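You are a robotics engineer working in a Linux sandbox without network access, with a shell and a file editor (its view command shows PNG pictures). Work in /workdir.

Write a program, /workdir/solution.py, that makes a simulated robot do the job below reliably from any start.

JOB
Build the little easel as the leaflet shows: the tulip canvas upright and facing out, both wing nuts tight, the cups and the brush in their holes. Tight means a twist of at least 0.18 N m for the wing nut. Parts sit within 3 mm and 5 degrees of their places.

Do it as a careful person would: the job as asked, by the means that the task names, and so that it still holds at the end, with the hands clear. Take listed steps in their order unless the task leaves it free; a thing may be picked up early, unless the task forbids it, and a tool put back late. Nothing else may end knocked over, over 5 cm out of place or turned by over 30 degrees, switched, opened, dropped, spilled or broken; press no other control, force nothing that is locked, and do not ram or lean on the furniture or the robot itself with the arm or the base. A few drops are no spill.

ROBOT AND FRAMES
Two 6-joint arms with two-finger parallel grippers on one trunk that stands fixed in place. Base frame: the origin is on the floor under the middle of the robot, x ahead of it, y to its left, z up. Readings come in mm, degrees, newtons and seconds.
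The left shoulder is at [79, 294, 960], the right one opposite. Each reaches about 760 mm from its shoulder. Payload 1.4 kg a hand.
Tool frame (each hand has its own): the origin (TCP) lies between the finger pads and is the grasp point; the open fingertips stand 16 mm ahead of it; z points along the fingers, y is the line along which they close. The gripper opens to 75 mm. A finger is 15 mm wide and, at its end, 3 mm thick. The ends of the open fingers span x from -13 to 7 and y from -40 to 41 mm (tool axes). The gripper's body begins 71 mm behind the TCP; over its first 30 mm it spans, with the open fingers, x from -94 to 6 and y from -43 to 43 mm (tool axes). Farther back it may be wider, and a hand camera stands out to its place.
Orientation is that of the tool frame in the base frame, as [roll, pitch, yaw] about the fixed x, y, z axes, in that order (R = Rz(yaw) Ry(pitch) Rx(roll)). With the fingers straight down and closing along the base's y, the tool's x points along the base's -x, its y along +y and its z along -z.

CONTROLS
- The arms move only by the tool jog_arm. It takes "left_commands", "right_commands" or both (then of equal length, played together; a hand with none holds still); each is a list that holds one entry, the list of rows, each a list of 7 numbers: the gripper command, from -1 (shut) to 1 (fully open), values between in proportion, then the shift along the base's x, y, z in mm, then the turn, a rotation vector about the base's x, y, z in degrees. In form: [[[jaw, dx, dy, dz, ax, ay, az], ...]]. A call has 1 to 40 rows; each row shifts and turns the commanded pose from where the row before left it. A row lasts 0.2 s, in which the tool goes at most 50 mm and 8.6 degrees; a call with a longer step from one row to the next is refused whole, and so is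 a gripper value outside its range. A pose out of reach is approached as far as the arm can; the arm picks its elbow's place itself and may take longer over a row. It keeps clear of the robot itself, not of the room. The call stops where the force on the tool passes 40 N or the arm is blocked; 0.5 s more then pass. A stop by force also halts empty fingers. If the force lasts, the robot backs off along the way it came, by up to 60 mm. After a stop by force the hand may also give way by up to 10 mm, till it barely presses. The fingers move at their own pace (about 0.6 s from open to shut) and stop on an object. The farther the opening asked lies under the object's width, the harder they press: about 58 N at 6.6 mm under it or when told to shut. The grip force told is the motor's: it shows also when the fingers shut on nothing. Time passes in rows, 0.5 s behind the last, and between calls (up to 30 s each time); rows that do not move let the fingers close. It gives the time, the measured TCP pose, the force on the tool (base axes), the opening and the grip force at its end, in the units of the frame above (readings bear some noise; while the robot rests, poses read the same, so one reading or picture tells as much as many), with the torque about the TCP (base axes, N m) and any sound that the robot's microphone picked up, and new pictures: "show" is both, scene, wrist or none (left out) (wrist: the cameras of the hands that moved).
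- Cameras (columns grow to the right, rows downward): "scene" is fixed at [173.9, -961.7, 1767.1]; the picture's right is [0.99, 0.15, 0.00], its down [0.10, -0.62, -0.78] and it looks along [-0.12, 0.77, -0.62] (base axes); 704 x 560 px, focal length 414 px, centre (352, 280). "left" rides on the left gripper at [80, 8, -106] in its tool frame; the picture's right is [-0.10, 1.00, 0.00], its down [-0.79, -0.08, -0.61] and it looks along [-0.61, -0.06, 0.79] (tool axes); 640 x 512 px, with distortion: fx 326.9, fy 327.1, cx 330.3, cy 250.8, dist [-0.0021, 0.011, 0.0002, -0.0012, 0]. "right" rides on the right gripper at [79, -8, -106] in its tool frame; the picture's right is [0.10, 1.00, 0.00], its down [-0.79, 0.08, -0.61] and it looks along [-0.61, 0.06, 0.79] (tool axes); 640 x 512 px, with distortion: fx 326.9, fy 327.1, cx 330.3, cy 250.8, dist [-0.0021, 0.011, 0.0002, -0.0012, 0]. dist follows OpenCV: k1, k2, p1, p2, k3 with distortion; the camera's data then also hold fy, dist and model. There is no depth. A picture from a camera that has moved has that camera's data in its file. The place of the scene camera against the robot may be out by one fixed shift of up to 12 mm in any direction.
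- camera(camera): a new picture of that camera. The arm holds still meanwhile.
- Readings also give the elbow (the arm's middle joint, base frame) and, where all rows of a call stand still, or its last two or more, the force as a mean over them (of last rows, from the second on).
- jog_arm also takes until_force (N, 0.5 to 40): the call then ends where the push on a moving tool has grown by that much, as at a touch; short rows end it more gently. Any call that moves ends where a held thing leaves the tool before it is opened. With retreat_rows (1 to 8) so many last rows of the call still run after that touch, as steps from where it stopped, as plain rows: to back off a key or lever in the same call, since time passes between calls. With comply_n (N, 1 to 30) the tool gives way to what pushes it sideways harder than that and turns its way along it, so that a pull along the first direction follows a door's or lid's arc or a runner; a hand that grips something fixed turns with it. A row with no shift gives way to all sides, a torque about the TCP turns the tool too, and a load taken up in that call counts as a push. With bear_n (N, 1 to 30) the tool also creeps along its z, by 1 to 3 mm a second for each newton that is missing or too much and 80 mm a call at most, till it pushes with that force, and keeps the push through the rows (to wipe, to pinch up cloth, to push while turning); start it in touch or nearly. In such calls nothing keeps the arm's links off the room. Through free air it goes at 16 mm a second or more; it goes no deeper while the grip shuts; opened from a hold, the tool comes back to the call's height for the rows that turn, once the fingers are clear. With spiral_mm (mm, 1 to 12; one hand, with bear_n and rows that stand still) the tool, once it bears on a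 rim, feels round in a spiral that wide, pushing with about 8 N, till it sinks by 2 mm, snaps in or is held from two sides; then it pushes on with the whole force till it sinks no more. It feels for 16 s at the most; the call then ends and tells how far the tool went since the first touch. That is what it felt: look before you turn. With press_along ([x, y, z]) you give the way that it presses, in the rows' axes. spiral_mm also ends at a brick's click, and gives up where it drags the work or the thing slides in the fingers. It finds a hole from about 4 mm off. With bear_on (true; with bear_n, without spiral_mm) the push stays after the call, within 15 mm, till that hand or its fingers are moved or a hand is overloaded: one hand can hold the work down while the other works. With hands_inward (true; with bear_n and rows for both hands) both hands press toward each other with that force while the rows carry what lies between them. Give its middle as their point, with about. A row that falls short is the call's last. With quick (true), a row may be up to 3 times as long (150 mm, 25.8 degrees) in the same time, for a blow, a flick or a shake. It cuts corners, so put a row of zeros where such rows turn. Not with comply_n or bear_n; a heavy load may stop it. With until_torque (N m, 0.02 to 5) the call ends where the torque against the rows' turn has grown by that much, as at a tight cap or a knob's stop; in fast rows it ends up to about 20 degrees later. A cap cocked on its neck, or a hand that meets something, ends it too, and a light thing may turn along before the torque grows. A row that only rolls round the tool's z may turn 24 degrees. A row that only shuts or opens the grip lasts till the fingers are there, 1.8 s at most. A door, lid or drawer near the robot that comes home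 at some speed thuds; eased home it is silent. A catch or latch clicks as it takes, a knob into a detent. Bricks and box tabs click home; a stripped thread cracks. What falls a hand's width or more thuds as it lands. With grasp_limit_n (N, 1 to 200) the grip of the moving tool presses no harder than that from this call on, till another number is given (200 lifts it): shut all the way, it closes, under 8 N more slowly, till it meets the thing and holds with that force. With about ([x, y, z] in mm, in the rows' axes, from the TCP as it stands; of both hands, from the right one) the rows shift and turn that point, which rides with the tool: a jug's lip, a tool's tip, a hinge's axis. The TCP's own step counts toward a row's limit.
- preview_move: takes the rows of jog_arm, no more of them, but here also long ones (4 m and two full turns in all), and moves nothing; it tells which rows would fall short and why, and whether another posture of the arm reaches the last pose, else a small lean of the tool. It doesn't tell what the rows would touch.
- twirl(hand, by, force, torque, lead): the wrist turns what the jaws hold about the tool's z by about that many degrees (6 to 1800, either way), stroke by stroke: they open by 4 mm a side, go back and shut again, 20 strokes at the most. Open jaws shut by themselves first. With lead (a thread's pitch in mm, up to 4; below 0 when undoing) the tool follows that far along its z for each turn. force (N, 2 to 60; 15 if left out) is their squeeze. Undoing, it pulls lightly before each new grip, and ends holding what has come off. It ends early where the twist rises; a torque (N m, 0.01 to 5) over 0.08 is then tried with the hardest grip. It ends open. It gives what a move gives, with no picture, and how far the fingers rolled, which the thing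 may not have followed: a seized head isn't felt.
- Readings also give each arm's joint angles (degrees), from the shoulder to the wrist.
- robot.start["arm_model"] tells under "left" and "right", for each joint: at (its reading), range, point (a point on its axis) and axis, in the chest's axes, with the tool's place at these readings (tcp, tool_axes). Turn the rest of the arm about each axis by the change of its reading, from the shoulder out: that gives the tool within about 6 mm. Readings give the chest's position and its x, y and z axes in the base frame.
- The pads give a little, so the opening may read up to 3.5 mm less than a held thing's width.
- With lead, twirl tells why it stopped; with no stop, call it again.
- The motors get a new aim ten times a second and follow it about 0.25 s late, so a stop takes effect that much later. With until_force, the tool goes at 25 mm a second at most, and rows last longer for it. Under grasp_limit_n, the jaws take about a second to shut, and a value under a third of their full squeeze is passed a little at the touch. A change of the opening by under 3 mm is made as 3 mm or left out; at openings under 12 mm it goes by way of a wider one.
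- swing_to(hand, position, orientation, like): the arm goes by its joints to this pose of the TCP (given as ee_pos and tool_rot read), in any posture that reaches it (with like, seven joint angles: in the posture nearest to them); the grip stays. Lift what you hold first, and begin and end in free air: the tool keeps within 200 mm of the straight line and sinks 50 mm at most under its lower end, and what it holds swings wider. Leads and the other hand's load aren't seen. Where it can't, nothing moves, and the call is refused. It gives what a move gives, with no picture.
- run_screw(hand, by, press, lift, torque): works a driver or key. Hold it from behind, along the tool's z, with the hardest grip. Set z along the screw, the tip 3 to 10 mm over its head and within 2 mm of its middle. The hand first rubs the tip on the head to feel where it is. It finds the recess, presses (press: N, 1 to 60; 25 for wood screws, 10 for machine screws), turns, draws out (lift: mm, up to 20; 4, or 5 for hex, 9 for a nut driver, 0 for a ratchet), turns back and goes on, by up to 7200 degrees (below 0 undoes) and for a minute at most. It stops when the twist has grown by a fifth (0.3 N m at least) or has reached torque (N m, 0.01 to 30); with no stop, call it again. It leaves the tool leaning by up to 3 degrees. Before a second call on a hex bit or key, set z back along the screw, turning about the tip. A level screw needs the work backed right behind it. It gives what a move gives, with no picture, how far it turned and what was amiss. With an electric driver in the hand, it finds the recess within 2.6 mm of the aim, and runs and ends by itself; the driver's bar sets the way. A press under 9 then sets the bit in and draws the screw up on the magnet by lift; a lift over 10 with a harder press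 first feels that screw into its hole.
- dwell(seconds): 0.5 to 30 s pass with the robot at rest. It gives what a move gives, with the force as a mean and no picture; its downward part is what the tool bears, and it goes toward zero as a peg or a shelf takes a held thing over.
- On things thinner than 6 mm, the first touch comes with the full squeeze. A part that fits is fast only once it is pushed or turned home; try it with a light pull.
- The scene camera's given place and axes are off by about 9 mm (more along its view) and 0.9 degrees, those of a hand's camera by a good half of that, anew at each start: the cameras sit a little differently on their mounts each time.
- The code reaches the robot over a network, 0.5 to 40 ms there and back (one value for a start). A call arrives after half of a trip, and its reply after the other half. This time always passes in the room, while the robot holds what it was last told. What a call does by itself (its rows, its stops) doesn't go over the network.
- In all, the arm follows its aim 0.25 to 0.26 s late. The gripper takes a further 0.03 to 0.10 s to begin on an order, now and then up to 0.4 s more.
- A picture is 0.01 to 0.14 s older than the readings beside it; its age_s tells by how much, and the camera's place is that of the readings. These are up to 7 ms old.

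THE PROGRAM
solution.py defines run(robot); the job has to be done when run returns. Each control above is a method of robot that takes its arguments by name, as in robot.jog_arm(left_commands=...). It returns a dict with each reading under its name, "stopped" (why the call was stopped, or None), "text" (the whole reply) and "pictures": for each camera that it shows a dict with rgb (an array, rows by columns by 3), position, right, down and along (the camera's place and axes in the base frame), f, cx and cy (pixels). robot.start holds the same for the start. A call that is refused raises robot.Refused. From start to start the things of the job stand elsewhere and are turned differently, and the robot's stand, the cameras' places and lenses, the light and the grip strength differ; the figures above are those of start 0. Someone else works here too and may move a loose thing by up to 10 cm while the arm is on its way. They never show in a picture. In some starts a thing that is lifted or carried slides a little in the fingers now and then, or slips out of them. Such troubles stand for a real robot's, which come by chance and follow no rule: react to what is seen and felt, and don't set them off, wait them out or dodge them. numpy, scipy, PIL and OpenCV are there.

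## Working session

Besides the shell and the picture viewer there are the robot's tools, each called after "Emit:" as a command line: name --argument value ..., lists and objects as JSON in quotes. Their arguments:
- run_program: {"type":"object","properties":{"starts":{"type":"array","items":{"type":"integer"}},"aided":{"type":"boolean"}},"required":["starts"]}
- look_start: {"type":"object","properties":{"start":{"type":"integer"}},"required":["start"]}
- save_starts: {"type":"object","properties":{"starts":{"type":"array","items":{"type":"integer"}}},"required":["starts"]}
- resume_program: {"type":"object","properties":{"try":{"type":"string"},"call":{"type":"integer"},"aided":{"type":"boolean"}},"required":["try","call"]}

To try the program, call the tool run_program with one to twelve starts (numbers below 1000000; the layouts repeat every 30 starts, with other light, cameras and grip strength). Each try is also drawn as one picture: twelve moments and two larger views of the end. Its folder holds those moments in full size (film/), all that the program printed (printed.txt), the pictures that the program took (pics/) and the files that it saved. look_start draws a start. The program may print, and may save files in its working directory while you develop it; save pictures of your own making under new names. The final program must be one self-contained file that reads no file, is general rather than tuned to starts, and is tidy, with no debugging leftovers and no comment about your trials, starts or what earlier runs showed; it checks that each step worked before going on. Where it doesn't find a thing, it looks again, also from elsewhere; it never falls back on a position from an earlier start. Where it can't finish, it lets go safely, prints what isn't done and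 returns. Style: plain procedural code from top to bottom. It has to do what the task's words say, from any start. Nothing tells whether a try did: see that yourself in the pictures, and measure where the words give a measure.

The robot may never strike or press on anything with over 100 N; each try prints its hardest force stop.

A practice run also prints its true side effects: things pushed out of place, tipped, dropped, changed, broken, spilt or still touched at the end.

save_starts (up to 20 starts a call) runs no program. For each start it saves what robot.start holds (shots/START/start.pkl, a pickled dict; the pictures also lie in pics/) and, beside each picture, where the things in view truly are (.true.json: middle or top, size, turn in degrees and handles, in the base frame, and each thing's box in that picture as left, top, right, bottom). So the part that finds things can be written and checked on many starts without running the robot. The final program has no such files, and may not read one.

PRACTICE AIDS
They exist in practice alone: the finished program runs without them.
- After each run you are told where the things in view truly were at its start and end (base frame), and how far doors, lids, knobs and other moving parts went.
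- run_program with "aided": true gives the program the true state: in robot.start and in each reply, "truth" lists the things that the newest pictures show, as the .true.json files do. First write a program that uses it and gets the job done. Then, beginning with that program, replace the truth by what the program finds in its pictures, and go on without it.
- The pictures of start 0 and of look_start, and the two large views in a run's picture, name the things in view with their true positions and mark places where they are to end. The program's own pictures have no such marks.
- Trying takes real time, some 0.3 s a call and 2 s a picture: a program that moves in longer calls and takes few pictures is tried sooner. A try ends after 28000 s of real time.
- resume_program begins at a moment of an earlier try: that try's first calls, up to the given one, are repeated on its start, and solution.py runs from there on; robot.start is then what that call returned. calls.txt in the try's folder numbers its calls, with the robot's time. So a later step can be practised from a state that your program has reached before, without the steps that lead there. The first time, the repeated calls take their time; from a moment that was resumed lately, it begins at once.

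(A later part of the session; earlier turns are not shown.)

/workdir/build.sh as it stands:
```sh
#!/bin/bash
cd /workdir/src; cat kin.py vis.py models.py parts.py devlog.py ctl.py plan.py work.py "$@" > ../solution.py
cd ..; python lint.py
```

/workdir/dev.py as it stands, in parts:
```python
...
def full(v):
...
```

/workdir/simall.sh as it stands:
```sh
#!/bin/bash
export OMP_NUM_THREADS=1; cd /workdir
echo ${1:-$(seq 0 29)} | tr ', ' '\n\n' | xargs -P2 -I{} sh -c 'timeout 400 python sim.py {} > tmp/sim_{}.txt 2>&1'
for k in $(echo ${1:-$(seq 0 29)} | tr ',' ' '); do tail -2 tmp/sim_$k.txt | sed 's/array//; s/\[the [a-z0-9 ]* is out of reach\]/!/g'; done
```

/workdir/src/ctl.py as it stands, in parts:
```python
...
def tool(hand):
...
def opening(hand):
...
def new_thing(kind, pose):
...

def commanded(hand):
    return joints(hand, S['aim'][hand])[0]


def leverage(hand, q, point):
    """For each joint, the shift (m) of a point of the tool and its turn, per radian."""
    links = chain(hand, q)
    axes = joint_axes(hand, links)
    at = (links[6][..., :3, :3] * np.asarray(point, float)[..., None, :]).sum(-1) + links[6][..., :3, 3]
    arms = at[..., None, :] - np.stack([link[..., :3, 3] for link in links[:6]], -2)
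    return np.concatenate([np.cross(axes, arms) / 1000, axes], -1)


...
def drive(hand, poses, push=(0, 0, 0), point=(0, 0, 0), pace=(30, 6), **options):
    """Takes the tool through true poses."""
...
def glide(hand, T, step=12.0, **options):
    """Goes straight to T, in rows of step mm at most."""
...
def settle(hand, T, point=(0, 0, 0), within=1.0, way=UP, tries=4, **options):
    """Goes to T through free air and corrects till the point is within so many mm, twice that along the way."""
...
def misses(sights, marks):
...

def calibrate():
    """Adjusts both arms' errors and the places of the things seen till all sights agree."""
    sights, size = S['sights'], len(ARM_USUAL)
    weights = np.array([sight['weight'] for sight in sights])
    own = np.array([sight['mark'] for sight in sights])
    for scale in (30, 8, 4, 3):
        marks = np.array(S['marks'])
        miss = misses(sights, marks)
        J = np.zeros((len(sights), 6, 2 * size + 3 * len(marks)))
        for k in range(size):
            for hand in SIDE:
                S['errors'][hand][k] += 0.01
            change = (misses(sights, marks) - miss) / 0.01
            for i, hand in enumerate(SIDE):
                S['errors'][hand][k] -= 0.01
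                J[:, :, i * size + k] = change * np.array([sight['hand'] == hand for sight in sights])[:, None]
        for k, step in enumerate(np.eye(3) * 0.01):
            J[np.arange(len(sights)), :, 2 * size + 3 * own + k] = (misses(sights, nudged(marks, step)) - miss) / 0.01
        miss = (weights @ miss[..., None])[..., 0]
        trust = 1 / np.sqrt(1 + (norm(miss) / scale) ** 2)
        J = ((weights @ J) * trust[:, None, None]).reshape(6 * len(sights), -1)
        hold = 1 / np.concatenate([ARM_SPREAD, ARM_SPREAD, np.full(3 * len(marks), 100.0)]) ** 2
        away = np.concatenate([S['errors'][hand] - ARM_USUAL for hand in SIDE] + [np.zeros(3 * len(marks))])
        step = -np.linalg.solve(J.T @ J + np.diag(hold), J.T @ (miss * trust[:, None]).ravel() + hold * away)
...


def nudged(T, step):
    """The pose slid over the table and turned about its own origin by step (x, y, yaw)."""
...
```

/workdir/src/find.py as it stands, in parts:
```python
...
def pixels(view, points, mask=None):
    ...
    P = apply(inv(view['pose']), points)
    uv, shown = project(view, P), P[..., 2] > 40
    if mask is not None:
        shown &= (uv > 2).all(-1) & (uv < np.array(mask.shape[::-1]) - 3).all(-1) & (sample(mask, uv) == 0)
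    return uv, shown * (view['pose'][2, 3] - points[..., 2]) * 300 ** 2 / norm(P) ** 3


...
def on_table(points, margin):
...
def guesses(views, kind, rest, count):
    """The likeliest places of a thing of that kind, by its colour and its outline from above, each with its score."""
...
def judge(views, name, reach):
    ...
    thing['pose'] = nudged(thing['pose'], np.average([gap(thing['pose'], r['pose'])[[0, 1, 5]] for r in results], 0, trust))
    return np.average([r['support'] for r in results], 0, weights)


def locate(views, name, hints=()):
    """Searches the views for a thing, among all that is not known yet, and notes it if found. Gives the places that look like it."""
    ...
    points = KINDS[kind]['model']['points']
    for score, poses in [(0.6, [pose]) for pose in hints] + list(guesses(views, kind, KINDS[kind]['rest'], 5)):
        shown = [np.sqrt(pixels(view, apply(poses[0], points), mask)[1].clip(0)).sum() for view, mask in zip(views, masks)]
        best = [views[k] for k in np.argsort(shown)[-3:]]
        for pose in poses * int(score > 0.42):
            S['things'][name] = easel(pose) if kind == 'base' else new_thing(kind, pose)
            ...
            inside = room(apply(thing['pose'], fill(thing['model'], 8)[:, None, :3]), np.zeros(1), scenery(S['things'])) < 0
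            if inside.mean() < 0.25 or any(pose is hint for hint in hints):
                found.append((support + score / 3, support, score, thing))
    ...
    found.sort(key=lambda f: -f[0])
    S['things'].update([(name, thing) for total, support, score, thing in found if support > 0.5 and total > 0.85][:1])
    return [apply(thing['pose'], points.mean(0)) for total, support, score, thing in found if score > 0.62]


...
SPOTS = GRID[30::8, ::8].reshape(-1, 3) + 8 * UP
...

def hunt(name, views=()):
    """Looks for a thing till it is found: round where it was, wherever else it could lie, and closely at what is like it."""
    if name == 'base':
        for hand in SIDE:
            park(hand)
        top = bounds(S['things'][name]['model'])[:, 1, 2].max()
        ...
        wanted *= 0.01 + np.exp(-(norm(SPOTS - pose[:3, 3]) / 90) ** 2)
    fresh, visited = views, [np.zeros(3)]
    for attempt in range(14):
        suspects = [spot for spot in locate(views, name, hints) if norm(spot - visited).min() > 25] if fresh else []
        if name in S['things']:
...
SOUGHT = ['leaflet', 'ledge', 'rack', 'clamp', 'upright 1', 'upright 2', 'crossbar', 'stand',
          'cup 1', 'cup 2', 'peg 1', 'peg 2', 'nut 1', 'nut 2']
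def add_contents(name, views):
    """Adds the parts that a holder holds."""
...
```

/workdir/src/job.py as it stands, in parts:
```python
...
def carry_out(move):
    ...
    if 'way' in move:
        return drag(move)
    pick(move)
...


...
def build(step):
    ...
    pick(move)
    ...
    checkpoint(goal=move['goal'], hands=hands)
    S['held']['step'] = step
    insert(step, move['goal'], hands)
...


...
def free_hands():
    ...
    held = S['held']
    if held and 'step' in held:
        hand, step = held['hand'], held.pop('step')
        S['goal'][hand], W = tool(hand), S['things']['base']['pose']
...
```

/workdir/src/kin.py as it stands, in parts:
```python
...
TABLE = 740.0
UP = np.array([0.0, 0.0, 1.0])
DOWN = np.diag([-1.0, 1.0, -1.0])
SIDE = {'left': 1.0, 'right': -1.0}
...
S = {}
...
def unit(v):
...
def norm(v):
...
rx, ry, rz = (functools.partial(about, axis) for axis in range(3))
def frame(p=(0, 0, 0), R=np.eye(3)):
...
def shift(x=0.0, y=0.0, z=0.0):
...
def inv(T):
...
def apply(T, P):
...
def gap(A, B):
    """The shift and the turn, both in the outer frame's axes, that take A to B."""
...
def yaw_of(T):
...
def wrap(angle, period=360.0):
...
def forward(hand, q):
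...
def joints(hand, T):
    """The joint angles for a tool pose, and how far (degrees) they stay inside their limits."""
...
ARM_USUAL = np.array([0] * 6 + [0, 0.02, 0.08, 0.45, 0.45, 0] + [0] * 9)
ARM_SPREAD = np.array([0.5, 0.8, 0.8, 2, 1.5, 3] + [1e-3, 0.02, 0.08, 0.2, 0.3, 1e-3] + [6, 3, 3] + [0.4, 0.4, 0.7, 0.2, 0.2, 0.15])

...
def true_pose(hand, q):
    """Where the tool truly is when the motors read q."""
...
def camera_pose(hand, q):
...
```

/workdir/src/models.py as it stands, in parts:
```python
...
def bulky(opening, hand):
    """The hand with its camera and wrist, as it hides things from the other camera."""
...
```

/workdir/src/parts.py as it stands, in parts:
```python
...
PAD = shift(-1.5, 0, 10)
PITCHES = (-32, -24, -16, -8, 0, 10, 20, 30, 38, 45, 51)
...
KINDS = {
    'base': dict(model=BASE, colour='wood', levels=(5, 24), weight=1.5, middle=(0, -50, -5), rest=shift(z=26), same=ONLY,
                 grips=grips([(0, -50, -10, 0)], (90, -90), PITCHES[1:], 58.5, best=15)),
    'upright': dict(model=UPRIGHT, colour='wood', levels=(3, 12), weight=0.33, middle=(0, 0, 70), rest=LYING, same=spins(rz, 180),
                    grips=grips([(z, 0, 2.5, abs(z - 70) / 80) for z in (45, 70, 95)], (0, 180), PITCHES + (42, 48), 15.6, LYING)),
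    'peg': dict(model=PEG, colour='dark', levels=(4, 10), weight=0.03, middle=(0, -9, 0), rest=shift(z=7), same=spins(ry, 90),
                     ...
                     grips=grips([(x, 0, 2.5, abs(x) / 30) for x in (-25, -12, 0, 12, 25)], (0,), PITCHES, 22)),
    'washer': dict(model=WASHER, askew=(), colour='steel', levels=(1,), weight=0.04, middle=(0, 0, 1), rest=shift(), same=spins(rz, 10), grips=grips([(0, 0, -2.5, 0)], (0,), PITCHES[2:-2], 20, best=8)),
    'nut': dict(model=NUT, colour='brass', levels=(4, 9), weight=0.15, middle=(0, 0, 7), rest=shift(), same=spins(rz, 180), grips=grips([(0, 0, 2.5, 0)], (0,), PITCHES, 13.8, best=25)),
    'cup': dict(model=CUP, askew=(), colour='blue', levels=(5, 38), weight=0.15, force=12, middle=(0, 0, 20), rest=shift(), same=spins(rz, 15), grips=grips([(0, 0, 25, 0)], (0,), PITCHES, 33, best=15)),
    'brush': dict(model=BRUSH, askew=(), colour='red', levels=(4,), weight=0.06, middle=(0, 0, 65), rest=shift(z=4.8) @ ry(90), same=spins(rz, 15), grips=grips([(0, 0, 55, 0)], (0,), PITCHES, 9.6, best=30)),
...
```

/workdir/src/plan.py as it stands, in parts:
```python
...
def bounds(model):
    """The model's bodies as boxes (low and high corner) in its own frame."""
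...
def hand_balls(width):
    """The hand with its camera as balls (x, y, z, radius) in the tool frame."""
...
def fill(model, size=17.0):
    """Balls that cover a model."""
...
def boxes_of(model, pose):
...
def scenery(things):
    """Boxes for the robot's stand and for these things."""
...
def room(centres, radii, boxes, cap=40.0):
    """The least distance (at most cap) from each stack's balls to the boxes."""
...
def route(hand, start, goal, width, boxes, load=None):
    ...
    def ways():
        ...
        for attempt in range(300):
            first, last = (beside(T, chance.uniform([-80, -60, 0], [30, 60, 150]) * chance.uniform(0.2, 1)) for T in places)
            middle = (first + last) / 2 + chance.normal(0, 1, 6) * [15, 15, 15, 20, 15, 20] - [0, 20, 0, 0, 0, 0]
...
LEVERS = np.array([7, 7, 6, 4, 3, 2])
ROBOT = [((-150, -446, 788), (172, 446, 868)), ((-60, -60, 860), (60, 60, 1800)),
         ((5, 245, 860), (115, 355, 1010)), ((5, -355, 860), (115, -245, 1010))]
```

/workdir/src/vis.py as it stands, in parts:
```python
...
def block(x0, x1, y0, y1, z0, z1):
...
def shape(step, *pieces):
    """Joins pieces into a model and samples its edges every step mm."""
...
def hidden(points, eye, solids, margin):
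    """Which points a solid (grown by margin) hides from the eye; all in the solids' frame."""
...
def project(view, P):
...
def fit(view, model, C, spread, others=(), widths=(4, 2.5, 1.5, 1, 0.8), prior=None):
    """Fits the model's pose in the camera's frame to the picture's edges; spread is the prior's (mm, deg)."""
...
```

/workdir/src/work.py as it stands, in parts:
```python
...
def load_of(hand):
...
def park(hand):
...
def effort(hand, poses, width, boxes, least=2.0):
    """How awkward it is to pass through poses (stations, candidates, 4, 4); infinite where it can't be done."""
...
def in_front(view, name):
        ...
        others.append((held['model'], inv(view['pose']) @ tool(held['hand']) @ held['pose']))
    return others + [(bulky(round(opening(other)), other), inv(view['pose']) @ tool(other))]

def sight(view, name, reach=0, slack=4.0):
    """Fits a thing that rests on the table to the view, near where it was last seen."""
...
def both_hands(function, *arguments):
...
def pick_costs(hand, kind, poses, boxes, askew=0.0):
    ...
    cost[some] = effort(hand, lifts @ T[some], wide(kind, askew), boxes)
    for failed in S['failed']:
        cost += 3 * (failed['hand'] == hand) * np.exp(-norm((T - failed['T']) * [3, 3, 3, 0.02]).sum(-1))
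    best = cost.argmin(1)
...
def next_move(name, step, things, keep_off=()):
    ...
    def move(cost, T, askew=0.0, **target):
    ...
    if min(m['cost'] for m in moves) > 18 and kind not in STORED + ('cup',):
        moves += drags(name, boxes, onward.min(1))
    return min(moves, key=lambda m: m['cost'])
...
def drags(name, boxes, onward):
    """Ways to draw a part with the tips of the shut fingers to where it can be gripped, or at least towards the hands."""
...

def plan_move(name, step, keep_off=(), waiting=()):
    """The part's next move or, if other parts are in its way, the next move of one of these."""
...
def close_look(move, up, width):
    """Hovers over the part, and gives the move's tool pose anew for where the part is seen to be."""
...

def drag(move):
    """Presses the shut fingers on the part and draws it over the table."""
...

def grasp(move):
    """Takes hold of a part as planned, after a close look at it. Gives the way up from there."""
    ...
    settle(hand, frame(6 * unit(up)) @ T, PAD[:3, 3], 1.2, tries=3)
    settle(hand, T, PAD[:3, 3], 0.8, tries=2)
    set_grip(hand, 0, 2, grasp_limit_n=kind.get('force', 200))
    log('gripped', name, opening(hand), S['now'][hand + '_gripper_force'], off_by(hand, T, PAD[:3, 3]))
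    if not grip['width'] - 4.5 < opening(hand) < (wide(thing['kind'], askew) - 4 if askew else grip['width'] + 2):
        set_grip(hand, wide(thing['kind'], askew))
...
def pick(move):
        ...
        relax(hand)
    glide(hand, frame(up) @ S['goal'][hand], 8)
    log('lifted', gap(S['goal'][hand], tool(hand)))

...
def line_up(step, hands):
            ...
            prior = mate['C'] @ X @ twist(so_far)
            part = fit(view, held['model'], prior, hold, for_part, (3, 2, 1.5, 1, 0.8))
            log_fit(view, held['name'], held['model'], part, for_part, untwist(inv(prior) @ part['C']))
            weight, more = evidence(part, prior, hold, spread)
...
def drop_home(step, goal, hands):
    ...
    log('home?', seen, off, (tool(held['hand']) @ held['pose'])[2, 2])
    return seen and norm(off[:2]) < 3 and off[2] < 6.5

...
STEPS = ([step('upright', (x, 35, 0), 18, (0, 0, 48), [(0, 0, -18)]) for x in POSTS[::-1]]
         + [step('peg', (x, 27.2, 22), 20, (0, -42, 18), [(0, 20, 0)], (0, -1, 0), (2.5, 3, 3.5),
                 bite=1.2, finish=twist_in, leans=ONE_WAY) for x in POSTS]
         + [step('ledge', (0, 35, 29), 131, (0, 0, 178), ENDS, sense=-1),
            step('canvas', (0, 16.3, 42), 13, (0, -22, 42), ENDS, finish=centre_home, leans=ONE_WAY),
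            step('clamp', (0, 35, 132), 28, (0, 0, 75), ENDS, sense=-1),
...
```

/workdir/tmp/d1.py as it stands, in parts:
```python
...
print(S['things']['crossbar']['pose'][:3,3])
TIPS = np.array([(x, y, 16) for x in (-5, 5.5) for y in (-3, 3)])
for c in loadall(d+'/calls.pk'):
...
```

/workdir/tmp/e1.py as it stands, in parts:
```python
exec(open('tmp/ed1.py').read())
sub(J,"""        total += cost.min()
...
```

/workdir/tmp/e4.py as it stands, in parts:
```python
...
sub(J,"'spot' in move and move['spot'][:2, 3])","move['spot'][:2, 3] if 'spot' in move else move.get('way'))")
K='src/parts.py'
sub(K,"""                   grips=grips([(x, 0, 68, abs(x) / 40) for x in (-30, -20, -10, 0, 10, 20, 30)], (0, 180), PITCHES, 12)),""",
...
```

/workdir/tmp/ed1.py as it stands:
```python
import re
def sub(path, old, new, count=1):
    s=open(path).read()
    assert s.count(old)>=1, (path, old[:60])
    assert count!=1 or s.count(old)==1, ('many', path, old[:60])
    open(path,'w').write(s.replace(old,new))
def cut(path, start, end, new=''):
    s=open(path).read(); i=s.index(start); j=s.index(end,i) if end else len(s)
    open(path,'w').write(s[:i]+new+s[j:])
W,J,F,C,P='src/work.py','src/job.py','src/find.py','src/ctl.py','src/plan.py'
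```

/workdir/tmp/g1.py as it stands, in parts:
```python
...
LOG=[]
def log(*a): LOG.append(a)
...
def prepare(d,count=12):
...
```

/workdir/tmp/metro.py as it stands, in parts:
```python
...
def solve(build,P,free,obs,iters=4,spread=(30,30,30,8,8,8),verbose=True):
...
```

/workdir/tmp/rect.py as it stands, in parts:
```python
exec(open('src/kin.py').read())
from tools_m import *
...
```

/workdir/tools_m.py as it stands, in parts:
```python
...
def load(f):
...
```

```bash
cd /workdir && cat > tmp/e40.py <<'EOF'
exec(open('tmp/ed1.py').read())
K,PA='src/kin.py','src/parts.py'
# frame pinned by the tool's drift
sub(K,"+ [6, 3, 3] + [0.4","+ [2.5, 2.5, 3] + [0.4")
sub(C,'''def calibrate():''','''def oddness():
    """How unusual both arms' errors are, in spreads; a shoulder's level shift counts by what is left of it at the tool."""
    away = np.array([S['errors'][hand] - ARM_USUAL for hand in SIDE])
    for row, hand in zip(away, SIDE):
        q = joints(hand, frame((400, 300 * SIDE[hand], 850), DOWN))[0]
        row[12:14] = (true_pose(hand, q) - forward(hand, q))[:2, 3] - [1.4, 0]
    return away / ARM_SPREAD


def calibrate():''')
cut(C,"        miss = misses(sights, marks)\n","        for i, hand in enumerate(SIDE):\n            S['errors'][hand] += step",'''        miss, odd = misses(sights, marks), oddness()
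        J = np.zeros((len(sights), 6, 2 * size + 3 * len(marks)))
        hold = np.eye(J.shape[2]) / 100
        for k in range(size):
            for hand in SIDE:
                S['errors'][hand][k] += 0.01
            change, odder = (misses(sights, marks) - miss) / 0.01, (oddness() - odd) / 0.01
            for i, hand in enumerate(SIDE):
                S['errors'][hand][k] -= 0.01
                J[:, :, i * size + k] = change * np.array([sight['hand'] == hand for sight in sights])[:, None]
                hold[i * size:(i + 1) * size, i * size + k] = odder[i]
        for k, step in enumerate(np.eye(3) * 0.01):
            J[np.arange(len(sights)), :, 2 * size + 3 * own + k] = (misses(sights, nudged(marks, step)) - miss) / 0.01
        miss = (weights @ miss[..., None])[..., 0]
        trust = 1 / np.sqrt(1 + (norm(miss) / scale) ** 2)
        J = np.vstack([((weights @ J) * trust[:, None, None]).reshape(6 * len(sights), -1), hold])
        step = -np.linalg.solve(J.T @ J, J.T @ np.concatenate([(miss * trust[:, None]).ravel(), odd.ravel(), np.zeros(3 * len(marks))]))
''')
cut(C,"def commanded(hand)","def leverage")
sub(P,"ROBOT = [((-150, -446, 788), (172, 446, 868)),","PLATFORM = block(-150, 163, -436, 436, 795, 860)\nROBOT = [((-150, -441, 791), (167, 441, 865)),")
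sub(P,"[30, 60, 150]","[70, 60, 150]")
# washers
sub(PA,"""grips=grips([(0, 0, -2.5, 0)], (0,), PITCHES[2:-2], 20, best=8)),""",
"""
                   grips=grips([(0, 0, -2.5, 0)], (0,), PITCHES[2:-2], 20, best=8)
                   + [dict(grip, dip=5) for grip in grips([(2, 0, 3, 4)], (0,), (5, 12, 20), 20)]),""")
sub(W,"""    for failed in S['failed']:
        cost += 3""","""    if kind == 'washer':
        cost[some] += effort(hand, T[some][None], 20, boxes, 1.5) / 2 + 10 * (apply(T[some], (0, 0, 16))[:, 2] < TABLE + 1.5)
    for failed in S['failed']:
        cost += 3""")
sub(W,"""    settle(hand, T, PAD[:3, 3], 0.8, tries=2)
    set_grip""","""    settle(hand, T, PAD[:3, 3], 0.8, tries=2)
    if 'dip' in grip:
        glide(hand, shift(z=-grip['dip']) @ T, 1.5)
    set_grip""")
sub(W,"norm(off[:2]) < 3 and off[2] < 6.5","norm(off[:2]) < 8 and off[2] < 8")
sub(W,"""            part = fit(view, held['model'], prior, hold, for_part, (3, 2, 1.5, 1, 0.8))
""","""            starts = (prior, mate['C'] @ inv(W) @ tool(held['hand']) @ held['pose'])
            part = max((fit(view, held['model'], start, hold, for_part, (3, 2, 1.5, 1, 0.8), prior) for start in starts),
                       key=lambda r: r['support'])
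""")
sub(J,"S['held']['step'] = step","S['held']['fitting'] = True")
sub(J,"""    if held and 'step' in held:
        hand, step = held['hand'], held.pop('step')""","""    if held and held.pop('fitting', False):
        hand, step = held['hand'], STEPS[S['done']]""")
# lift under the platform
sub(W,"""    glide(hand, frame(up) @ S['goal'][hand], 8)
    log('lifted'""","""    load, lifts = load_of(hand), frame(np.array([[0.3], [0.5], [0.75], [1]]) * up) @ S['goal'][hand]
    free = room(apply(lifts, load[:, :3]), load[:, 3], scenery({})) > 4
    glide(hand, lifts[max(np.cumprod(free).sum() - 1, 0)], 8)
    log('lifted'""")
# the platform hides things
sub(W,"""    return others + [(bulky(round(opening(other)), other), inv(view['pose']) @ tool(other))]""",
"""    return others + [(PLATFORM, inv(view['pose'])), (bulky(round(opening(other)), other), inv(view['pose']) @ tool(other))]""")
sub(F,"""    uv, shown = project(view, P), P[..., 2] > 40
""","""    uv, shown = project(view, P), P[..., 2] > 40
    shown &= ~hidden(points.reshape(-1, 3), view['pose'][:3, 3], PLATFORM['solids'], 3).reshape(shown.shape)
""")
sub(F,"""    return np.average([r['support'] for r in results], 0, weights)""",
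"""    return np.average([r['support'] for r in results], 0, weights) * min(max(r['count'] for r in results) / 45, 1)""")
sub(F,"""    for score, poses in [(0.6, [pose]) for pose in hints] + list(guesses(views, kind, KINDS[kind]['rest'], 5)):""",
"""    tries = [(0.3 if k else 0.6, [pose]) for k, pose in enumerate(hints)]
    for k, (score, poses) in enumerate(tries + [guess for guess in guesses(views, kind, KINDS[kind]['rest'], 5) if guess[0] > 0.42]):""")
sub(F,"for pose in poses * int(score > 0.42):","for pose in poses:")
sub(F,"or any(pose is hint for hint in hints):","or k < len(hints):")
cut(F,"    if name == 'base':\n        for hand in SIDE:\n            park(hand)","    fresh, visited = views",'''    views, wanted, hints = list(views), on_table(SPOTS, 15) * np.clip(8 - SPOTS[:, 0] / 100, 1e-3, 1), []
    lost = S['things'].get(name)
    if lost:
        corners = apply(lost['pose'], np.vstack([body['corners'] for body in lost['model']['solids']]))
        if corners[:, 2].max() > TABLE + 20:
            for hand in SIDE:
                park(hand)
            S['keep_off'] = [(np.eye(4), corners.min(0) - [100, 100, 0], corners.max(0) + [100, 100, 0])]
        hints = [S['things'].pop(name)['pose']] + (on_rack() if lost['kind'] == 'washer' else [])
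        wanted *= 0.01 + np.exp(-(norm((SPOTS - corners.mean(0))[:, :2]) / 90) ** 2)
''')
sub(F,'''def hunt(name, views=()):''','''def on_rack():
    """Places on the rack's plate and ridges where a washer might lie."""
    seats = [(x, y, 16) for x in (-10, 0, 10) for y in (-55, -100)] + [(x, y, 8) for x in (-15, -5, 5, 15) for y in (-32, -38, -72, -82, -116)]
    taken = np.array([thing['pose'][:3, 3] for thing in S['things'].values()])
    return [pose for pose in S['things']['rack']['pose'] @ frame(seats) if norm(pose[:3, 3] - taken).min() > 18]


def hunt(name, views=()):''')
# pushing
cut(W,"TIPS = np.array","def plan_move",'''def pushes(name, boxes, onward):
    """Ways to push a part with the tips of the shut fingers to where it can be gripped, or at least towards the hands."""
    kind, model, pose = (S['things'][name][key] for key in ('kind', 'model', 'pose'))
    flat, size = pose @ inv(KINDS[kind]['rest']), np.ptp(bounds(model))
    ways = np.array([apply(rz(yaw_of(flat) + side + turn), (length, 0, 0)) for side in range(0, 360, 90) for turn in (-14, 0, 14)
                     for length in (25, 45, 70, 100) if length < 1.3 * size + 10])
    balls, parts = fill(model, 12), np.linspace(0, 1, 12)
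    centres = apply(pose, balls[:, :3]) + (ways[:, None] * parts[:, None])[:, :, None]
    free = room(centres.reshape(-1, len(balls), 3), balls[:, 3], boxes).reshape(len(ways), -1)
    ways = ways[(free > np.minimum(free[:, :1] - 1 + 30 * parts, 5)).all(1) & on_table(centres[:, -1], 5).all(1)]
    if len(ways) == 0:
        return []
    middle, own = apply(pose, KINDS[kind]['middle']) * [1, 1, 0], boxes_of(model, pose)
    then = (both_hands(pick_costs, kind, frame(ways) @ pose, boxes)[0] + onward[:, None]).min((0, 2))
    far = np.min([norm(middle + np.vstack([ways, 0 * UP]) - [370, y, 0]) for y in (-250, 0, 250)], 0)
    then = np.minimum(then, np.where(far[:-1] < far[-1] - 15, 20 + far[:-1] / 20, np.inf)) + norm(ways) / 100
    fingers, chance, found = hand_balls(0), np.random.default_rng(len(S['failed'])), []
    top = apply(pose, model['points'])[:, 2].max() - TABLE
    for k, hand in itertools.product([k for k in np.argsort(then)[:10] if np.isfinite(then[k])], SIDE):
        ahead, heading = unit(ways[k]), np.degrees(np.arctan2(middle[1] - 300 * SIDE[hand], middle[0] - 60))
        ray = middle + (TABLE + 4) * UP - np.arange(120.0)[:, None] * ahead
        back = ray[np.nonzero(room(ray[:, None], np.zeros(1), own) < 4)[0].max()]
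        yaw, pitch, roll = chance.uniform([-120, -64, -50], [120, 45, 50], (1500, 3)).T
        turns = rz(heading + yaw) @ ry(pitch) @ rx(roll) @ frame(R=DOWN)
        at = apply(turns, fingers[:, :3])
        height = at[..., 2] - (at[..., 2] - fingers[:, 3]).min(1, keepdims=True) + 1.5
        first = np.where(height < top + 2, at @ ahead + fingers[:, 3], -np.inf).argmax(1)
        lead = np.arange(len(first)), first
        T = frame(back - at[lead] + (height[lead] - 4)[:, None] * UP - (fingers[first, 3:] + 2) * ahead) @ turns
        way, up = ways[k] + 6 * ahead, 12 * UP - 20 * T[:, :3, 2]
        cost = effort(hand, frame(np.stack(np.broadcast_arrays(up, 0 * UP, way / 2, way, way + 25 * UP - 8 * ahead))) @ T, 0, boxes, 4)
        cost += effort(hand, frame([up, up / 2, 0 * up]) @ T, 0, own, 2.5) / 4 + height[lead] / 8
        best = cost.argmin()
        found.append(dict(name=name, cost=cost[best] + then[k] + 7, hand=hand, T=T[best], askew=0.0, up=up[best], way=way))
    return found


''')
sub(W,"moves += drags(name","moves += pushes(name")
cut(W,"def drag(move):","def grasp(move)",'''def push(move):
    """Sets the shut fingers down behind the part and pushes it over the table."""
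    hand, name, way, up = (move[key] for key in ('hand', 'name', 'way', 'up'))
    T = close_look(move, up, 0)
    glide(hand, frame(up) @ T, width=0)
    settle(hand, T, (0, 0, 16), 1.2, tries=3, step=6)
    glide(hand, frame(way) @ T, 5, push=unit(way) * KINDS[S['things'][name]['kind']]['weight'] / 2)
    gone = gap(T, tool(hand))[:3] * [1, 1, 0] - 6 * unit(way)
    log('pushed along', way, gone)
    S['things'][name]['pose'] = frame(gone) @ S['things'][name]['pose']
    S['doubts'].add(name)
    S['failed'].append(move)
    drive(hand, frame([-8 * unit(way), 12 * UP - 8 * unit(way), 25 * UP - 8 * unit(way)]) @ S['goal'][hand], pace=(8, 3))


''')
sub(J,"return drag(move)","return push(move)")
EOF
python tmp/e40.py && ./build.sh find.py job.py
cat >> tmp/g1.py <<'EOF'
    b=[t for t in tr if t['name']=='easel base'][0]; print('    frame',S['things']['base']['pose'][:2,3]-b['centre'][:2], round(float(wrap(yaw_of(S['things']['base']['pose'])-b['yaw'])),2))
EOF
export OMP_NUM_THREADS=1; (python tmp/g1.py runs/039_start{10,5,0,18} > tmp/o1.txt 2>&1 &  python tmp/g1.py runs/038_start{23,27,28,29} > tmp/o2.txt 2>&1; wait); cat tmp/o1.txt tmp/o2.txt
```

```text
039_start10 missing ['nut 1', 'nut 2'] [] [ 136. -528.  822.  674.] 43s 328MB
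     lea0.89/0.68 led0.81/1.20 rac0.69/1.21 cla0.92/1.58 upr0.76/1.53 upr0.67/1.52 cro0.87/1.22 sta0.91/1.08 cup0.81/1.37 cup0.81/1.33 peg0.76/1.39 peg0.74/1.13 nut0.58/0.80 nut0.58/0.80
    frame [-0.29 -1.16] 0.42
039_start5 missing [] [] [ 136. -432.  820.  766.] 40s 462MB
     lea0.83/0.59 led0.97/1.11 rac0.66/1.25 cla0.96/1.59 upr0.79/1.48 upr0.69/1.05 cro0.94/1.07 sta0.92/1.16 cup0.78/1.29 cup0.86/0.99 peg0.71/1.32 peg0.62/1.03 nut0.74/1.11 nut0.66/1.11
    frame [ 0.17 -1.61] -0.21
039_start0 missing [] [] [ 230. -578.  858.  624.] 43s 462MB
     lea0.81/0.67 led0.94/1.14 rac0.64/1.18 cla0.91/1.53 upr0.73/1.39 upr0.67/1.31 cro0.78/1.43 sta0.92/0.91 cup0.75/1.34 cup0.80/1.13 peg0.73/1.31 peg0.70/1.20 nut0.71/1.10 nut0.68/0.99
    frame [-0.53 -0.9 ] -0.15
039_start18 missing [] ['cup 2 off 6'] [ 278. -630.  858.  572.] 42s 464MB
     lea0.87/0.63 led0.94/1.16 rac0.70/1.16 cla0.91/1.43 upr0.76/1.32 upr0.78/1.23 cro0.94/1.48 sta0.88/0.82 cup0.86/1.18 cup0.80/1.24 peg0.79/1.21 peg0.79/1.19 nut0.73/1.09 nut0.67/0.91
    frame [-1.26  0.65] 0.36
038_start23 missing [] [] [ 136. -576.  820.  624.] 43s 326MB
     lea0.86/0.65 led0.94/1.26 rac0.73/1.26 cla0.90/1.58 upr0.72/1.47 upr0.70/1.46 cro0.99/1.49 sta0.93/1.13 cup0.84/1.16 cup0.79/1.30 peg0.77/1.30 peg0.65/1.03 nut0.64/1.06 nut0.68/0.91
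    frame [ 0.18 -1.47] -0.1
038_start27 missing [] [] [ 136. -432.  826.  768.] 42s 458MB
     lea0.82/0.60 led0.91/1.18 rac0.67/1.19 cla0.96/1.50 upr0.74/1.56 upr0.84/1.11 cro0.94/1.28 sta0.90/1.02 cup0.77/1.17 cup0.74/1.04 peg0.59/1.23 peg0.61/0.90 nut0.63/1.14 nut0.60/1.15
    frame [-0.21 -1.19] 0.04
038_start28 missing [] ['cup 1 off 5', 'cup 2 off 5'] [ 136. -478.  818.  722.] 42s 459MB
     lea0.74/0.64 led0.91/1.39 rac0.69/1.26 cla0.94/1.57 upr0.72/1.47 upr0.75/1.27 cro0.91/1.48 sta0.92/1.06 cup0.94/1.23 cup0.82/1.36 peg0.69/1.02 peg0.63/1.21 nut0.70/1.14 nut0.64/1.09
    frame [-0.36 -0.74] -0.65
038_start29 missing [] [] [ 230. -480.  858.  726.] 42s 459MB
     lea0.82/0.69 led0.85/1.12 rac0.70/1.19 cla0.75/1.04 upr0.80/1.19 upr0.70/1.32 cro0.80/1.43 sta0.93/0.92 cup0.79/1.33 cup0.80/1.15 peg0.79/1.28 peg0.75/1.25 nut0.72/0.93 nut0.64/1.18
    frame [-0.38 -0.56] -0.24
```

```bash
cd /workdir && cat > tmp/g5.py <<'EOF'
import sys; __name__='x'
exec(open('/workdir/tmp/g1.py').read())
for k in range(30):
    th,tab=pickle.load(open(f'layouts/{k}.pk','rb'))
    import json
    tr={}
    for f in glob.glob(f'shots/{k}/pics/*.true.json'):
        j=json.load(open(f)); j=j if isinstance(j,list) else j.get('things',j)
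        for t in j: tr[(t['name'],tuple(t['centre']))]=t
    b=[t for t in tr.values() if t['name']=='easel base']
    if not b: print(k,'no base'); continue
    d=np.array(b[0]['centre'][:2])-th['base']['pose'][:2,3]
    for t in th.values(): t['pose']=shift(*d)@t['pose']
    pickle.dump((th,tab+d),open(f'layouts/{k}.pk','wb')); print(k,d.round(),end=' ')
for d,k in (('runs/038_start27',27),('runs/039_start10',10)):
    LOG.clear(); views,tr,rest=prepare(d)
    for name in SOUGHT:
        locate(views,name)
        if name in S['things']: add_contents(name,views)
    if k==10:
        print([v['n'] for v in rest][:20])
        for v in rest[:10]:
            w=full(v); w['pose']=camera_pose(v['hand'],v['q']); views.append(w)
            for name in ('nut 1','nut 2'):
                if name not in S['things']: locate(views,name); print(v['n'],name,LOG[-1][2:],name in S['things'] and S['things'][name]['pose'][:2,3])
        for name,p in (('nut 1',(194,53)),('nut 2',(170,121))):
            if name not in S['things']: S['things'][name]=new_thing('nut',shift(*p,TABLE))
    pickle.dump((S['things'],S['table']),open(f'layouts/{k}.pk','wb'))
EOF
cp -r layouts layouts_old; export OMP_NUM_THREADS=1; python tmp/g5.py
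```

```text
0 [ 9. -1.] 1 [10. -1.] 2 [-4.  5.] 3 [ 9. -0.] 4 [ 2. -2.] 5 [16. -0.] 6 [ 3. -5.] 7 [13. -0.] 8 [10.  1.] 9 [12. -1.] 10 [10.  0.] 11 [-2.  1.] 12 [8. 2.] 13 [3. 1.] 14 [6. 0.] 15 [9. 3.] 16 [10.  5.] 17 [ 2. -2.] 18 [-2. -2.] 19 [ 4. -6.] 20 [8. 2.] 21 [-2.  0.] 22 [ 0. -1.] 23 [3. 0.] 24 [1. 2.] 25 [1. 2.] 26 [1. 4.] 27 [-6.  3.] 28 [9. 1.] 29 [3. 3.] [46, 49, 52, 54, 56, 58, 61, 63, 66, 68, 70, 72, 75, 78]
46 nut 1 (array([0.58, 0.8 ]), array([0.57, 0.8 ]), array([0.43, 0.78]), array([0.41, 0.78])) False
46 nut 2 (array([0.58, 0.8 ]), array([0.57, 0.8 ]), array([0.43, 0.78]), array([0.41, 0.78])) False
49 nut 1 (array([0.58, 0.8 ]), array([0.57, 0.8 ]), array([0.43, 0.78]), array([0.41, 0.78])) False
49 nut 2 (array([0.58, 0.8 ]), array([0.57, 0.8 ]), array([0.43, 0.78]), array([0.41, 0.78])) False
52 nut 1 (array([0.58, 0.8 ]), array([0.57, 0.8 ]), array([0.43, 0.78]), array([0.41, 0.78])) False
52 nut 2 (array([0.58, 0.8 ]), array([0.57, 0.8 ]), array([0.43, 0.78]), array([0.41, 0.78])) False
54 nut 1 (array([0.58, 0.8 ]), array([0.57, 0.8 ]), array([0.43, 0.78]), array([0.41, 0.78])) False
54 nut 2 (array([0.58, 0.8 ]), array([0.57, 0.8 ]), array([0.43, 0.78]), array([0.41, 0.78])) False
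56 nut 1 (array([0.58, 0.8 ]), array([0.57, 0.8 ]), array([0.43, 0.78]), array([0.41, 0.78])) False
56 nut 2 (array([0.58, 0.8 ]), array([0.57, 0.8 ]), array([0.43, 0.78]), array([0.41, 0.78])) False
58 nut 1 (array([0.58, 0.8 ]), array([0.57, 0.8 ]), array([0.43, 0.78]), array([0.41, 0.78])) False
58 nut 2 (array([0.58, 0.8 ]), array([0.57, 0.8 ]), array([0.43, 0.78]), array([0.41, 0.78])) False
61 nut 1 (array([0.58, 0.8 ]), array([0.57, 0.8 ]), array([0.4 , 0.72]), array([0.39, 0.72])) False
61 nut 2 (array([0.58, 0.8 ]), array([0.57, 0.8 ]), array([0.4 , 0.72]), array([0.39, 0.72])) False
63 nut 1 (array([0.58, 0.8 ]), array([0.57, 0.8 ]), array([0.4 , 0.72]), array([0.39, 0.72])) False
63 nut 2 (array([0.58, 0.8 ]), array([0.57, 0.8 ]), array([0.4 , 0.72]), array([0.39, 0.72])) False
66 nut 1 (array([0.58, 0.8 ]), array([0.57, 0.8 ]), array([0.4 , 0.72]), array([0.39, 0.72])) False
66 nut 2 (array([0.58, 0.8 ]), array([0.57, 0.8 ]), array([0.4 , 0.72]), array([0.39, 0.72])) False
68 nut 1 (array([0.57, 0.77]), array([0.56, 0.77]), array([0.39, 0.69]), array([0.27, 0.69])) False
68 nut 2 (array([0.57, 0.77]), array([0.56, 0.77]), array([0.39, 0.69]), array([0.27, 0.69])) False
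```

```bash
cd /workdir && cat > tmp/e41.py <<'EOF'
exec(open('tmp/ed1.py').read())
sub(F,"def locate(views, name, hints=()):","def locate(views, name, hints=(), least=0.85):")
sub(F,"and total > 0.85]","and total > least]")
sub(F,"locate(views, name, hints) if","locate(views, name, hints, 0.85 - 0.005 * attempt) if")
EOF
python tmp/e41.py; ./build.sh find.py job.py; ./simall.sh
```

```text
Still running in the background as job /tmp/bash_jobs.1000/5891447fc85a (pid 11339).
```

```bash
cat /tmp/bash_jobs.1000/5891447fc85a/stdout /tmp/bash_jobs.1000/5891447fc85a/stderr | cut -c1-420
```

```text
0 (([435.,  -4.]), -80) slide mv(peg 2 r 16 a-16) uprL1 uprL1 pegR5 pinch3/inf mv(ledge r 18) mv(peg 1 l 9) pegR4 pinchinf/3 ledR4 mv(canvas l 13 a3) canL1 claL3 croL3 wasR4 wasR5 nutL2 mv(nut 1 r 41 DRAG[-28.  42.]) mv(nut 1 l inf) ! mv(nut 1 l inf) ! mv(nut 1 l inf) ! FAILED the nut 1 is out of reach 44s
1 (([ 403., -118.]), -100) mv(cup 1 l 5) slide slide mv(peg 2 r 16 a-25) mv(ledge r 15 a-16) uprL1 uprL1 pegR4 pinch3/inf pegR5 pinchinf/1 ledR3 mv(canvas l 13) canR2 claL4 croR2 wasR3 wasR4 nutR2 nutR3 cupL1 cupR1 bruR1 38s
2 (([405.,  56.]), -90) mv(crossbar l 6) mv(peg 1 r 8) slide uprL1 uprL1 pegR4 pinch2/inf mv(ledge r 12) pegL4 pinchinf/3 ledR4 canL2 claL6 croL2 wasR5 wasR4 mv(nut 1 r 7) nutL2 nutR3 cupR1 cupR2 bruR1 43s
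3 (([405., -36.]), -90) slide mv(clamp r 14 a-8) mv(crossbar r 11 a16) uprL1 uprL2 pegL5 pinch3/inf mv(ledge r 19) mv(peg 1 l 9) pegL4 pinchinf/3 ledL4 canL2 claR3 croR2 wasR4 wasR4 mv(nut 1 r 8) nutR3 mv(nut 2 r 7) nutR2 cupL1 cupR1 bruR1 30s
4 (([435.,  16.]), -90) slide mv(peg 1 l 13 a8) uprL1 uprL2 pegL4 pinch3/inf mv(crossbar r 23) mv(ledge r 21) mv(peg 2 r 9) pegL4 pinchinf/3 ledL3 mv(canvas l 13 a3) canL1 claL2 croR2 wasR4 wasR4 nutL3 nutR3 cupR1 cupR1 bruR1 40s
5 (([415., 200.]), -70) slide slide slide slide slide slide slide slide slide slide slide slide slide slide slide slide slide slide slide slide slide slide slide slide slide slide slide slide slide slide slide slide slide slide slide slide slide slide slide slide slide slide slide slide slide slide slide slide slide slide slide slide slide slide slide slide slide slide slide slide slide slide slide slide slide slide 
6 (([405.,  -5.]), -90) mv(cup 2 r 5) mv(peg 1 l 9) slide slide uprL1 uprL1 mv(nut 2 l 11) pegL4 pinch3/inf mv(cup 1 r 17) mv(ledge r 13) pegL4 pinchinf/3 ledR4 canL2 claL2 croR2 wasR4 wasR4 nutL3 nutR2 cupR1 cupR1 bruR1 52s
7 (([420.,  16.]), -90) slide uprL1 uprL2 pegL4 pinch3/inf mv(crossbar r 23) mv(ledge r 17) mv(peg 2 l 9) pegL4 pinchinf/3 ledR4 canL2 claL3 croR2 wasR4 wasR4 nutL3 nutL3 cupR1 cupR1 bruR1 36s
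8 (([390., -56.]), -80) mv(cup 1 r 5) mv(peg 2 l 9) mv(nut 1 r 7) mv(nut 2 r 7) slide slide uprL1 uprL1 pegL4 pinch3/inf mv(ledge r 18) mv(peg 1 r 9) pegR4 pinchinf/3 ledL4 mv(canvas l 13 a3) canL1 claL2 mv(crossbar r 44 DRAG[-104.   20.]) mv(crossbar r 11 a-16) croR2 wasR4 wasR4 nutR2 nutR3 cupR1 cupR1 bruR1 72s
9 (([420., -16.]), -100) mv(cup 1 l 5) mv(peg 2 l 9) slide uprL1 uprL1 pegL4 pinch3/inf mv(peg 1 l 13 a-8) pegL4 pinchinf/3 mv(ledge r 8) ledR4 mv(canvas l 13 a3) canL2 claL3 croR3 wasR4 wasR4 nutL3 nutR3 cupL1 cupR1 bruR1 43s
10 (([390.,  56.]), -90) mv(peg 1 r 9) slide uprL1 uprL2 pegR4 pinch3/inf mv(peg 2 l 9) pegL4 pinchinf/3 mv(ledge r 8) ledL4 canL1 claL2 mv(crossbar r 7) croR2 wasR4 wasR4 mv(nut 1 l 8) nutL2 mv(nut 2 l 17 DRAG[12. 49.]) mv(nut 2 l 8) nutL2 cupR1 cupR1 bruR1 52s
11 (([390.,  70.]), -90) uprL1 mv(upright 2 l 11 a16) uprL2 mv(peg 1 r 9) pegR4 pinch3/inf mv(ledge r 16) mv(peg 2 l 9) pegL4 pinchinf/3 ledR4 canL1 claL2 croR4 wasR5 wasR4 nutL3 mv(nut 2 r 7) nutL2 cupL1 cupR2 bruR1 39s
12 (([405.,  36.]), -90) slide mv(peg 2 r 15 a-16) uprL1 uprL2 pegR4 pinch3/inf mv(crossbar r 18) mv(peg 1 r 12) pegR5 pinchinf/3 ledR4 canL2 claL2 croR2 wasR4 wasR4 mv(nut 1 r 7) nutL2 mv(nut 2 l 8) nutL3 cupL1 cupR2 bruR1 26s
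13 (([390., -76.]), -90) mv(crossbar r 6) mv(nut 1 r 7) mv(nut 2 r 7) slide mv(peg 2 r 14 a-16) uprL1 uprL1 pegR4 pinch3/inf mv(peg 1 l 8) pegL3 pinchinf/2 ledR4 mv(canvas l 13 a3) canL2 claL3 croR2 wasR3 wasR4 nutR2 nutR2 cupR1 cupR2 bruR1 39s
14 (([405., -36.]), -90) mv(cup 1 r 5) slide mv(peg 2 l 13 a8) uprL1 uprL1 pegL4 pinch3/inf mv(ledge r 20) mv(peg 1 l 9) pegL4 pinchinf/3 ledL5 canL2 claL2 croR2 wasR4 wasR4 nutL3 mv(nut 2 l 8) nutR2 cupR1 cupR1 bruR1 35s
15 (([405.,  36.]), -90) mv(ledge r 8) slide uprL1 uprL1 mv(peg 1 r 8) pegR3 pinch2/inf mv(peg 2 l 10) pegR4 pinchinf/3 ledR4 canL2 claL2 mv(crossbar r 7) croL2 wasR4 wasR4 nutR3 nutR5 cupR1 cupL1 bruR1 30s
16 (([405.,  36.]), -90) slide uprL1 uprL1 mv(peg 2 l 8) pegL4 pinch2/inf mv(cup 1 r 22) mv(ledge r 18) mv(peg 1 l 9) pegR4 pinchinf/3 ledR4 canL2 claL2 croR2 wasR4 wasR4 nutL6 mv(nut 1 r 8) nutL2 cupR1 cupR1 bruR1 35s
17 (([ 368., -155.]), -90) mv(nut 2 r 7) uprL2 mv(upright 2 l inf) ! mv(upright 2 l inf) ! mv(upright 2 l inf) ! FAILED the upright 2 is out of reach 50s
18 (([ 405., -106.]), -100) mv(ledge r 7) mv(crossbar r 7) mv(cup 1 r 5) slide slide uprL1 uprL1 pegL4 pinch3/inf mv(peg 1 l 8) pegR4 pinchinf/1 ledR3 mv(canvas l 19 a10) canL3 claL4 croR2 wasR3 wasR4 nutR2 nutR3 cupR1 cupR1 bruR1 40s
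19 (([390.,  36.]), -90) mv(peg 1 r 9) mv(peg 2 l 9) mv(nut 1 r 7) mv(nut 2 r 6) slide uprL1 uprL1 pegL3 pinch1/inf pegL4 pinchinf/3 mv(ledge r 9) ledL4 canL2 claL4 croR2 wasR4 wasR4 nutR3 nutR2 cupR1 cupL1 bruR1 35s
20 (([405., -56.]), -100) mv(cup 1 l 5) mv(peg 1 r 9) slide uprL1 uprL2 pegR4 pinch3/inf mv(canvas l 33) mv(peg 2 l 20 a-35) pegL7 pinchinf/3 mv(ledge l inf) ! mv(ledge l inf) ! mv(ledge l inf) ! FAILED the ledge is out of reach 67s
21 (([420., -36.]), -90) slide slide uprL1 uprL2 pegL5 pinch3/inf mv(cup 1 r 22) mv(ledge r 18) mv(peg 2 r 8) pegL4 pinchinf/3 ledL4 canL2 claL3 croR2 wasR4 wasR4 nutL3 nutR3 cupR1 cupR3 bruR1 36s
22 (([405., -25.]), -110) mv(upright 2 l 6) mv(cup 1 l 5) mv(peg 2 l 9) mv(nut 2 r 6) slide slide uprL1 uprL2 pegL4 pinch3/inf pegR4 pinchinf/3 mv(ledge r 9) ledR4 mv(canvas l 17 a10) canL2 claL3 croR2 wasR4 wasR4 nutR3 nutR2 cupL1 cupR1 bruR1 43s
23 (([390.,  20.]), -91) uprL1 uprL2 pegL4 pinch3/inf pegL4 pinchinf/3 mv(ledge r 8) ledR4 canL1 claL2 croL2 wasR4 wasR4 nutL3 nutL3 cupR1 cupR1 bruR1 19s
24 (([405., -65.]), -100) mv(clamp l 7) mv(upright 2 l 6) mv(cup 2 l 5) mv(nut 2 r 7) slide uprL1 uprL2 mv(peg 1 l 9) pegR4 pinch3/inf mv(cup 1 r 16) mv(peg 2 l 11) pegL4 pinchinf/2 ledR5 canL2 claL3 croR2 wasR3 wasR4 nutR2 nutR3 cupL1 cupR1 bruR1 55s
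25 (([390., -56.]), -90) mv(peg 2 l 9) slide uprL1 uprL1 pegL4 pinch3/inf mv(cup 1 r 9) pegL4 pinchinf/3 ledR4 mv(canvas l 13 a3) canL1 claL2 mv(crossbar r 13 a25) croR2 wasR3 wasR4 mv(nut 2 l 7) nutL2 mv(nut 1 l 7) nutR2 cupR1 cupR1 bruR1 34s
26 (([ 420., -137.]), -110) mv(cup 1 r 5) mv(peg 1 r 8) mv(peg 2 l 10) mv(nut 2 r 7) slide uprL2 uprL2 pegR4 pinch3/inf pegL4 pinchinf/2 ledR4 mv(canvas l 18 a10) canR2 claR6 croR2 wasR4 wasR4 nutR2 nutR3 cupR1 cupR1 bruR1 38s
27 (([398., 218.]), -70) mv(clamp l 6) slide uprL1 uprL1 mv(peg 1 r 9) pegL5 pinch3/inf mv(peg 2 l 9) pegL4 pinchinf/3 ledL5 canL2 claL2 croL3 wasL4 wasL4 nutL3 mv(nut 2 r 12 a-8) nutL2 cupL1 cupR1 bruR1 31s
28 (([388.,  97.]), -90) slide uprL1 mv(upright 2 l 17 DRAG[20. 73.]) uprL2 mv(peg 2 l 9) pegL4 pinch3/inf mv(ledge r 23) mv(peg 1 l 16 a25) pegL4 pinchinf/3 ledR4 canL2 claL2 croL2 wasL5 wasR4 nutL2 nutL4 cupL1 cupR2 bruR1 58s
29 (([405.,  56.]), -80) mv(nut 2 l 7) slide mv(nut 1 r 12 a-16) uprL1 uprL1 pegL5 pinch3/inf mv(crossbar r 16) mv(peg 2 r 9) pegR4 pinchinf/3 ledR4 mv(canvas l 12 a3) canL1 mv(clamp l 47 DRAG[-73. -21.]) mv(clamp l inf) ! mv(clamp l inf) ! mv(clamp l inf) ! FAILED the clamp is out of reach 39s
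```

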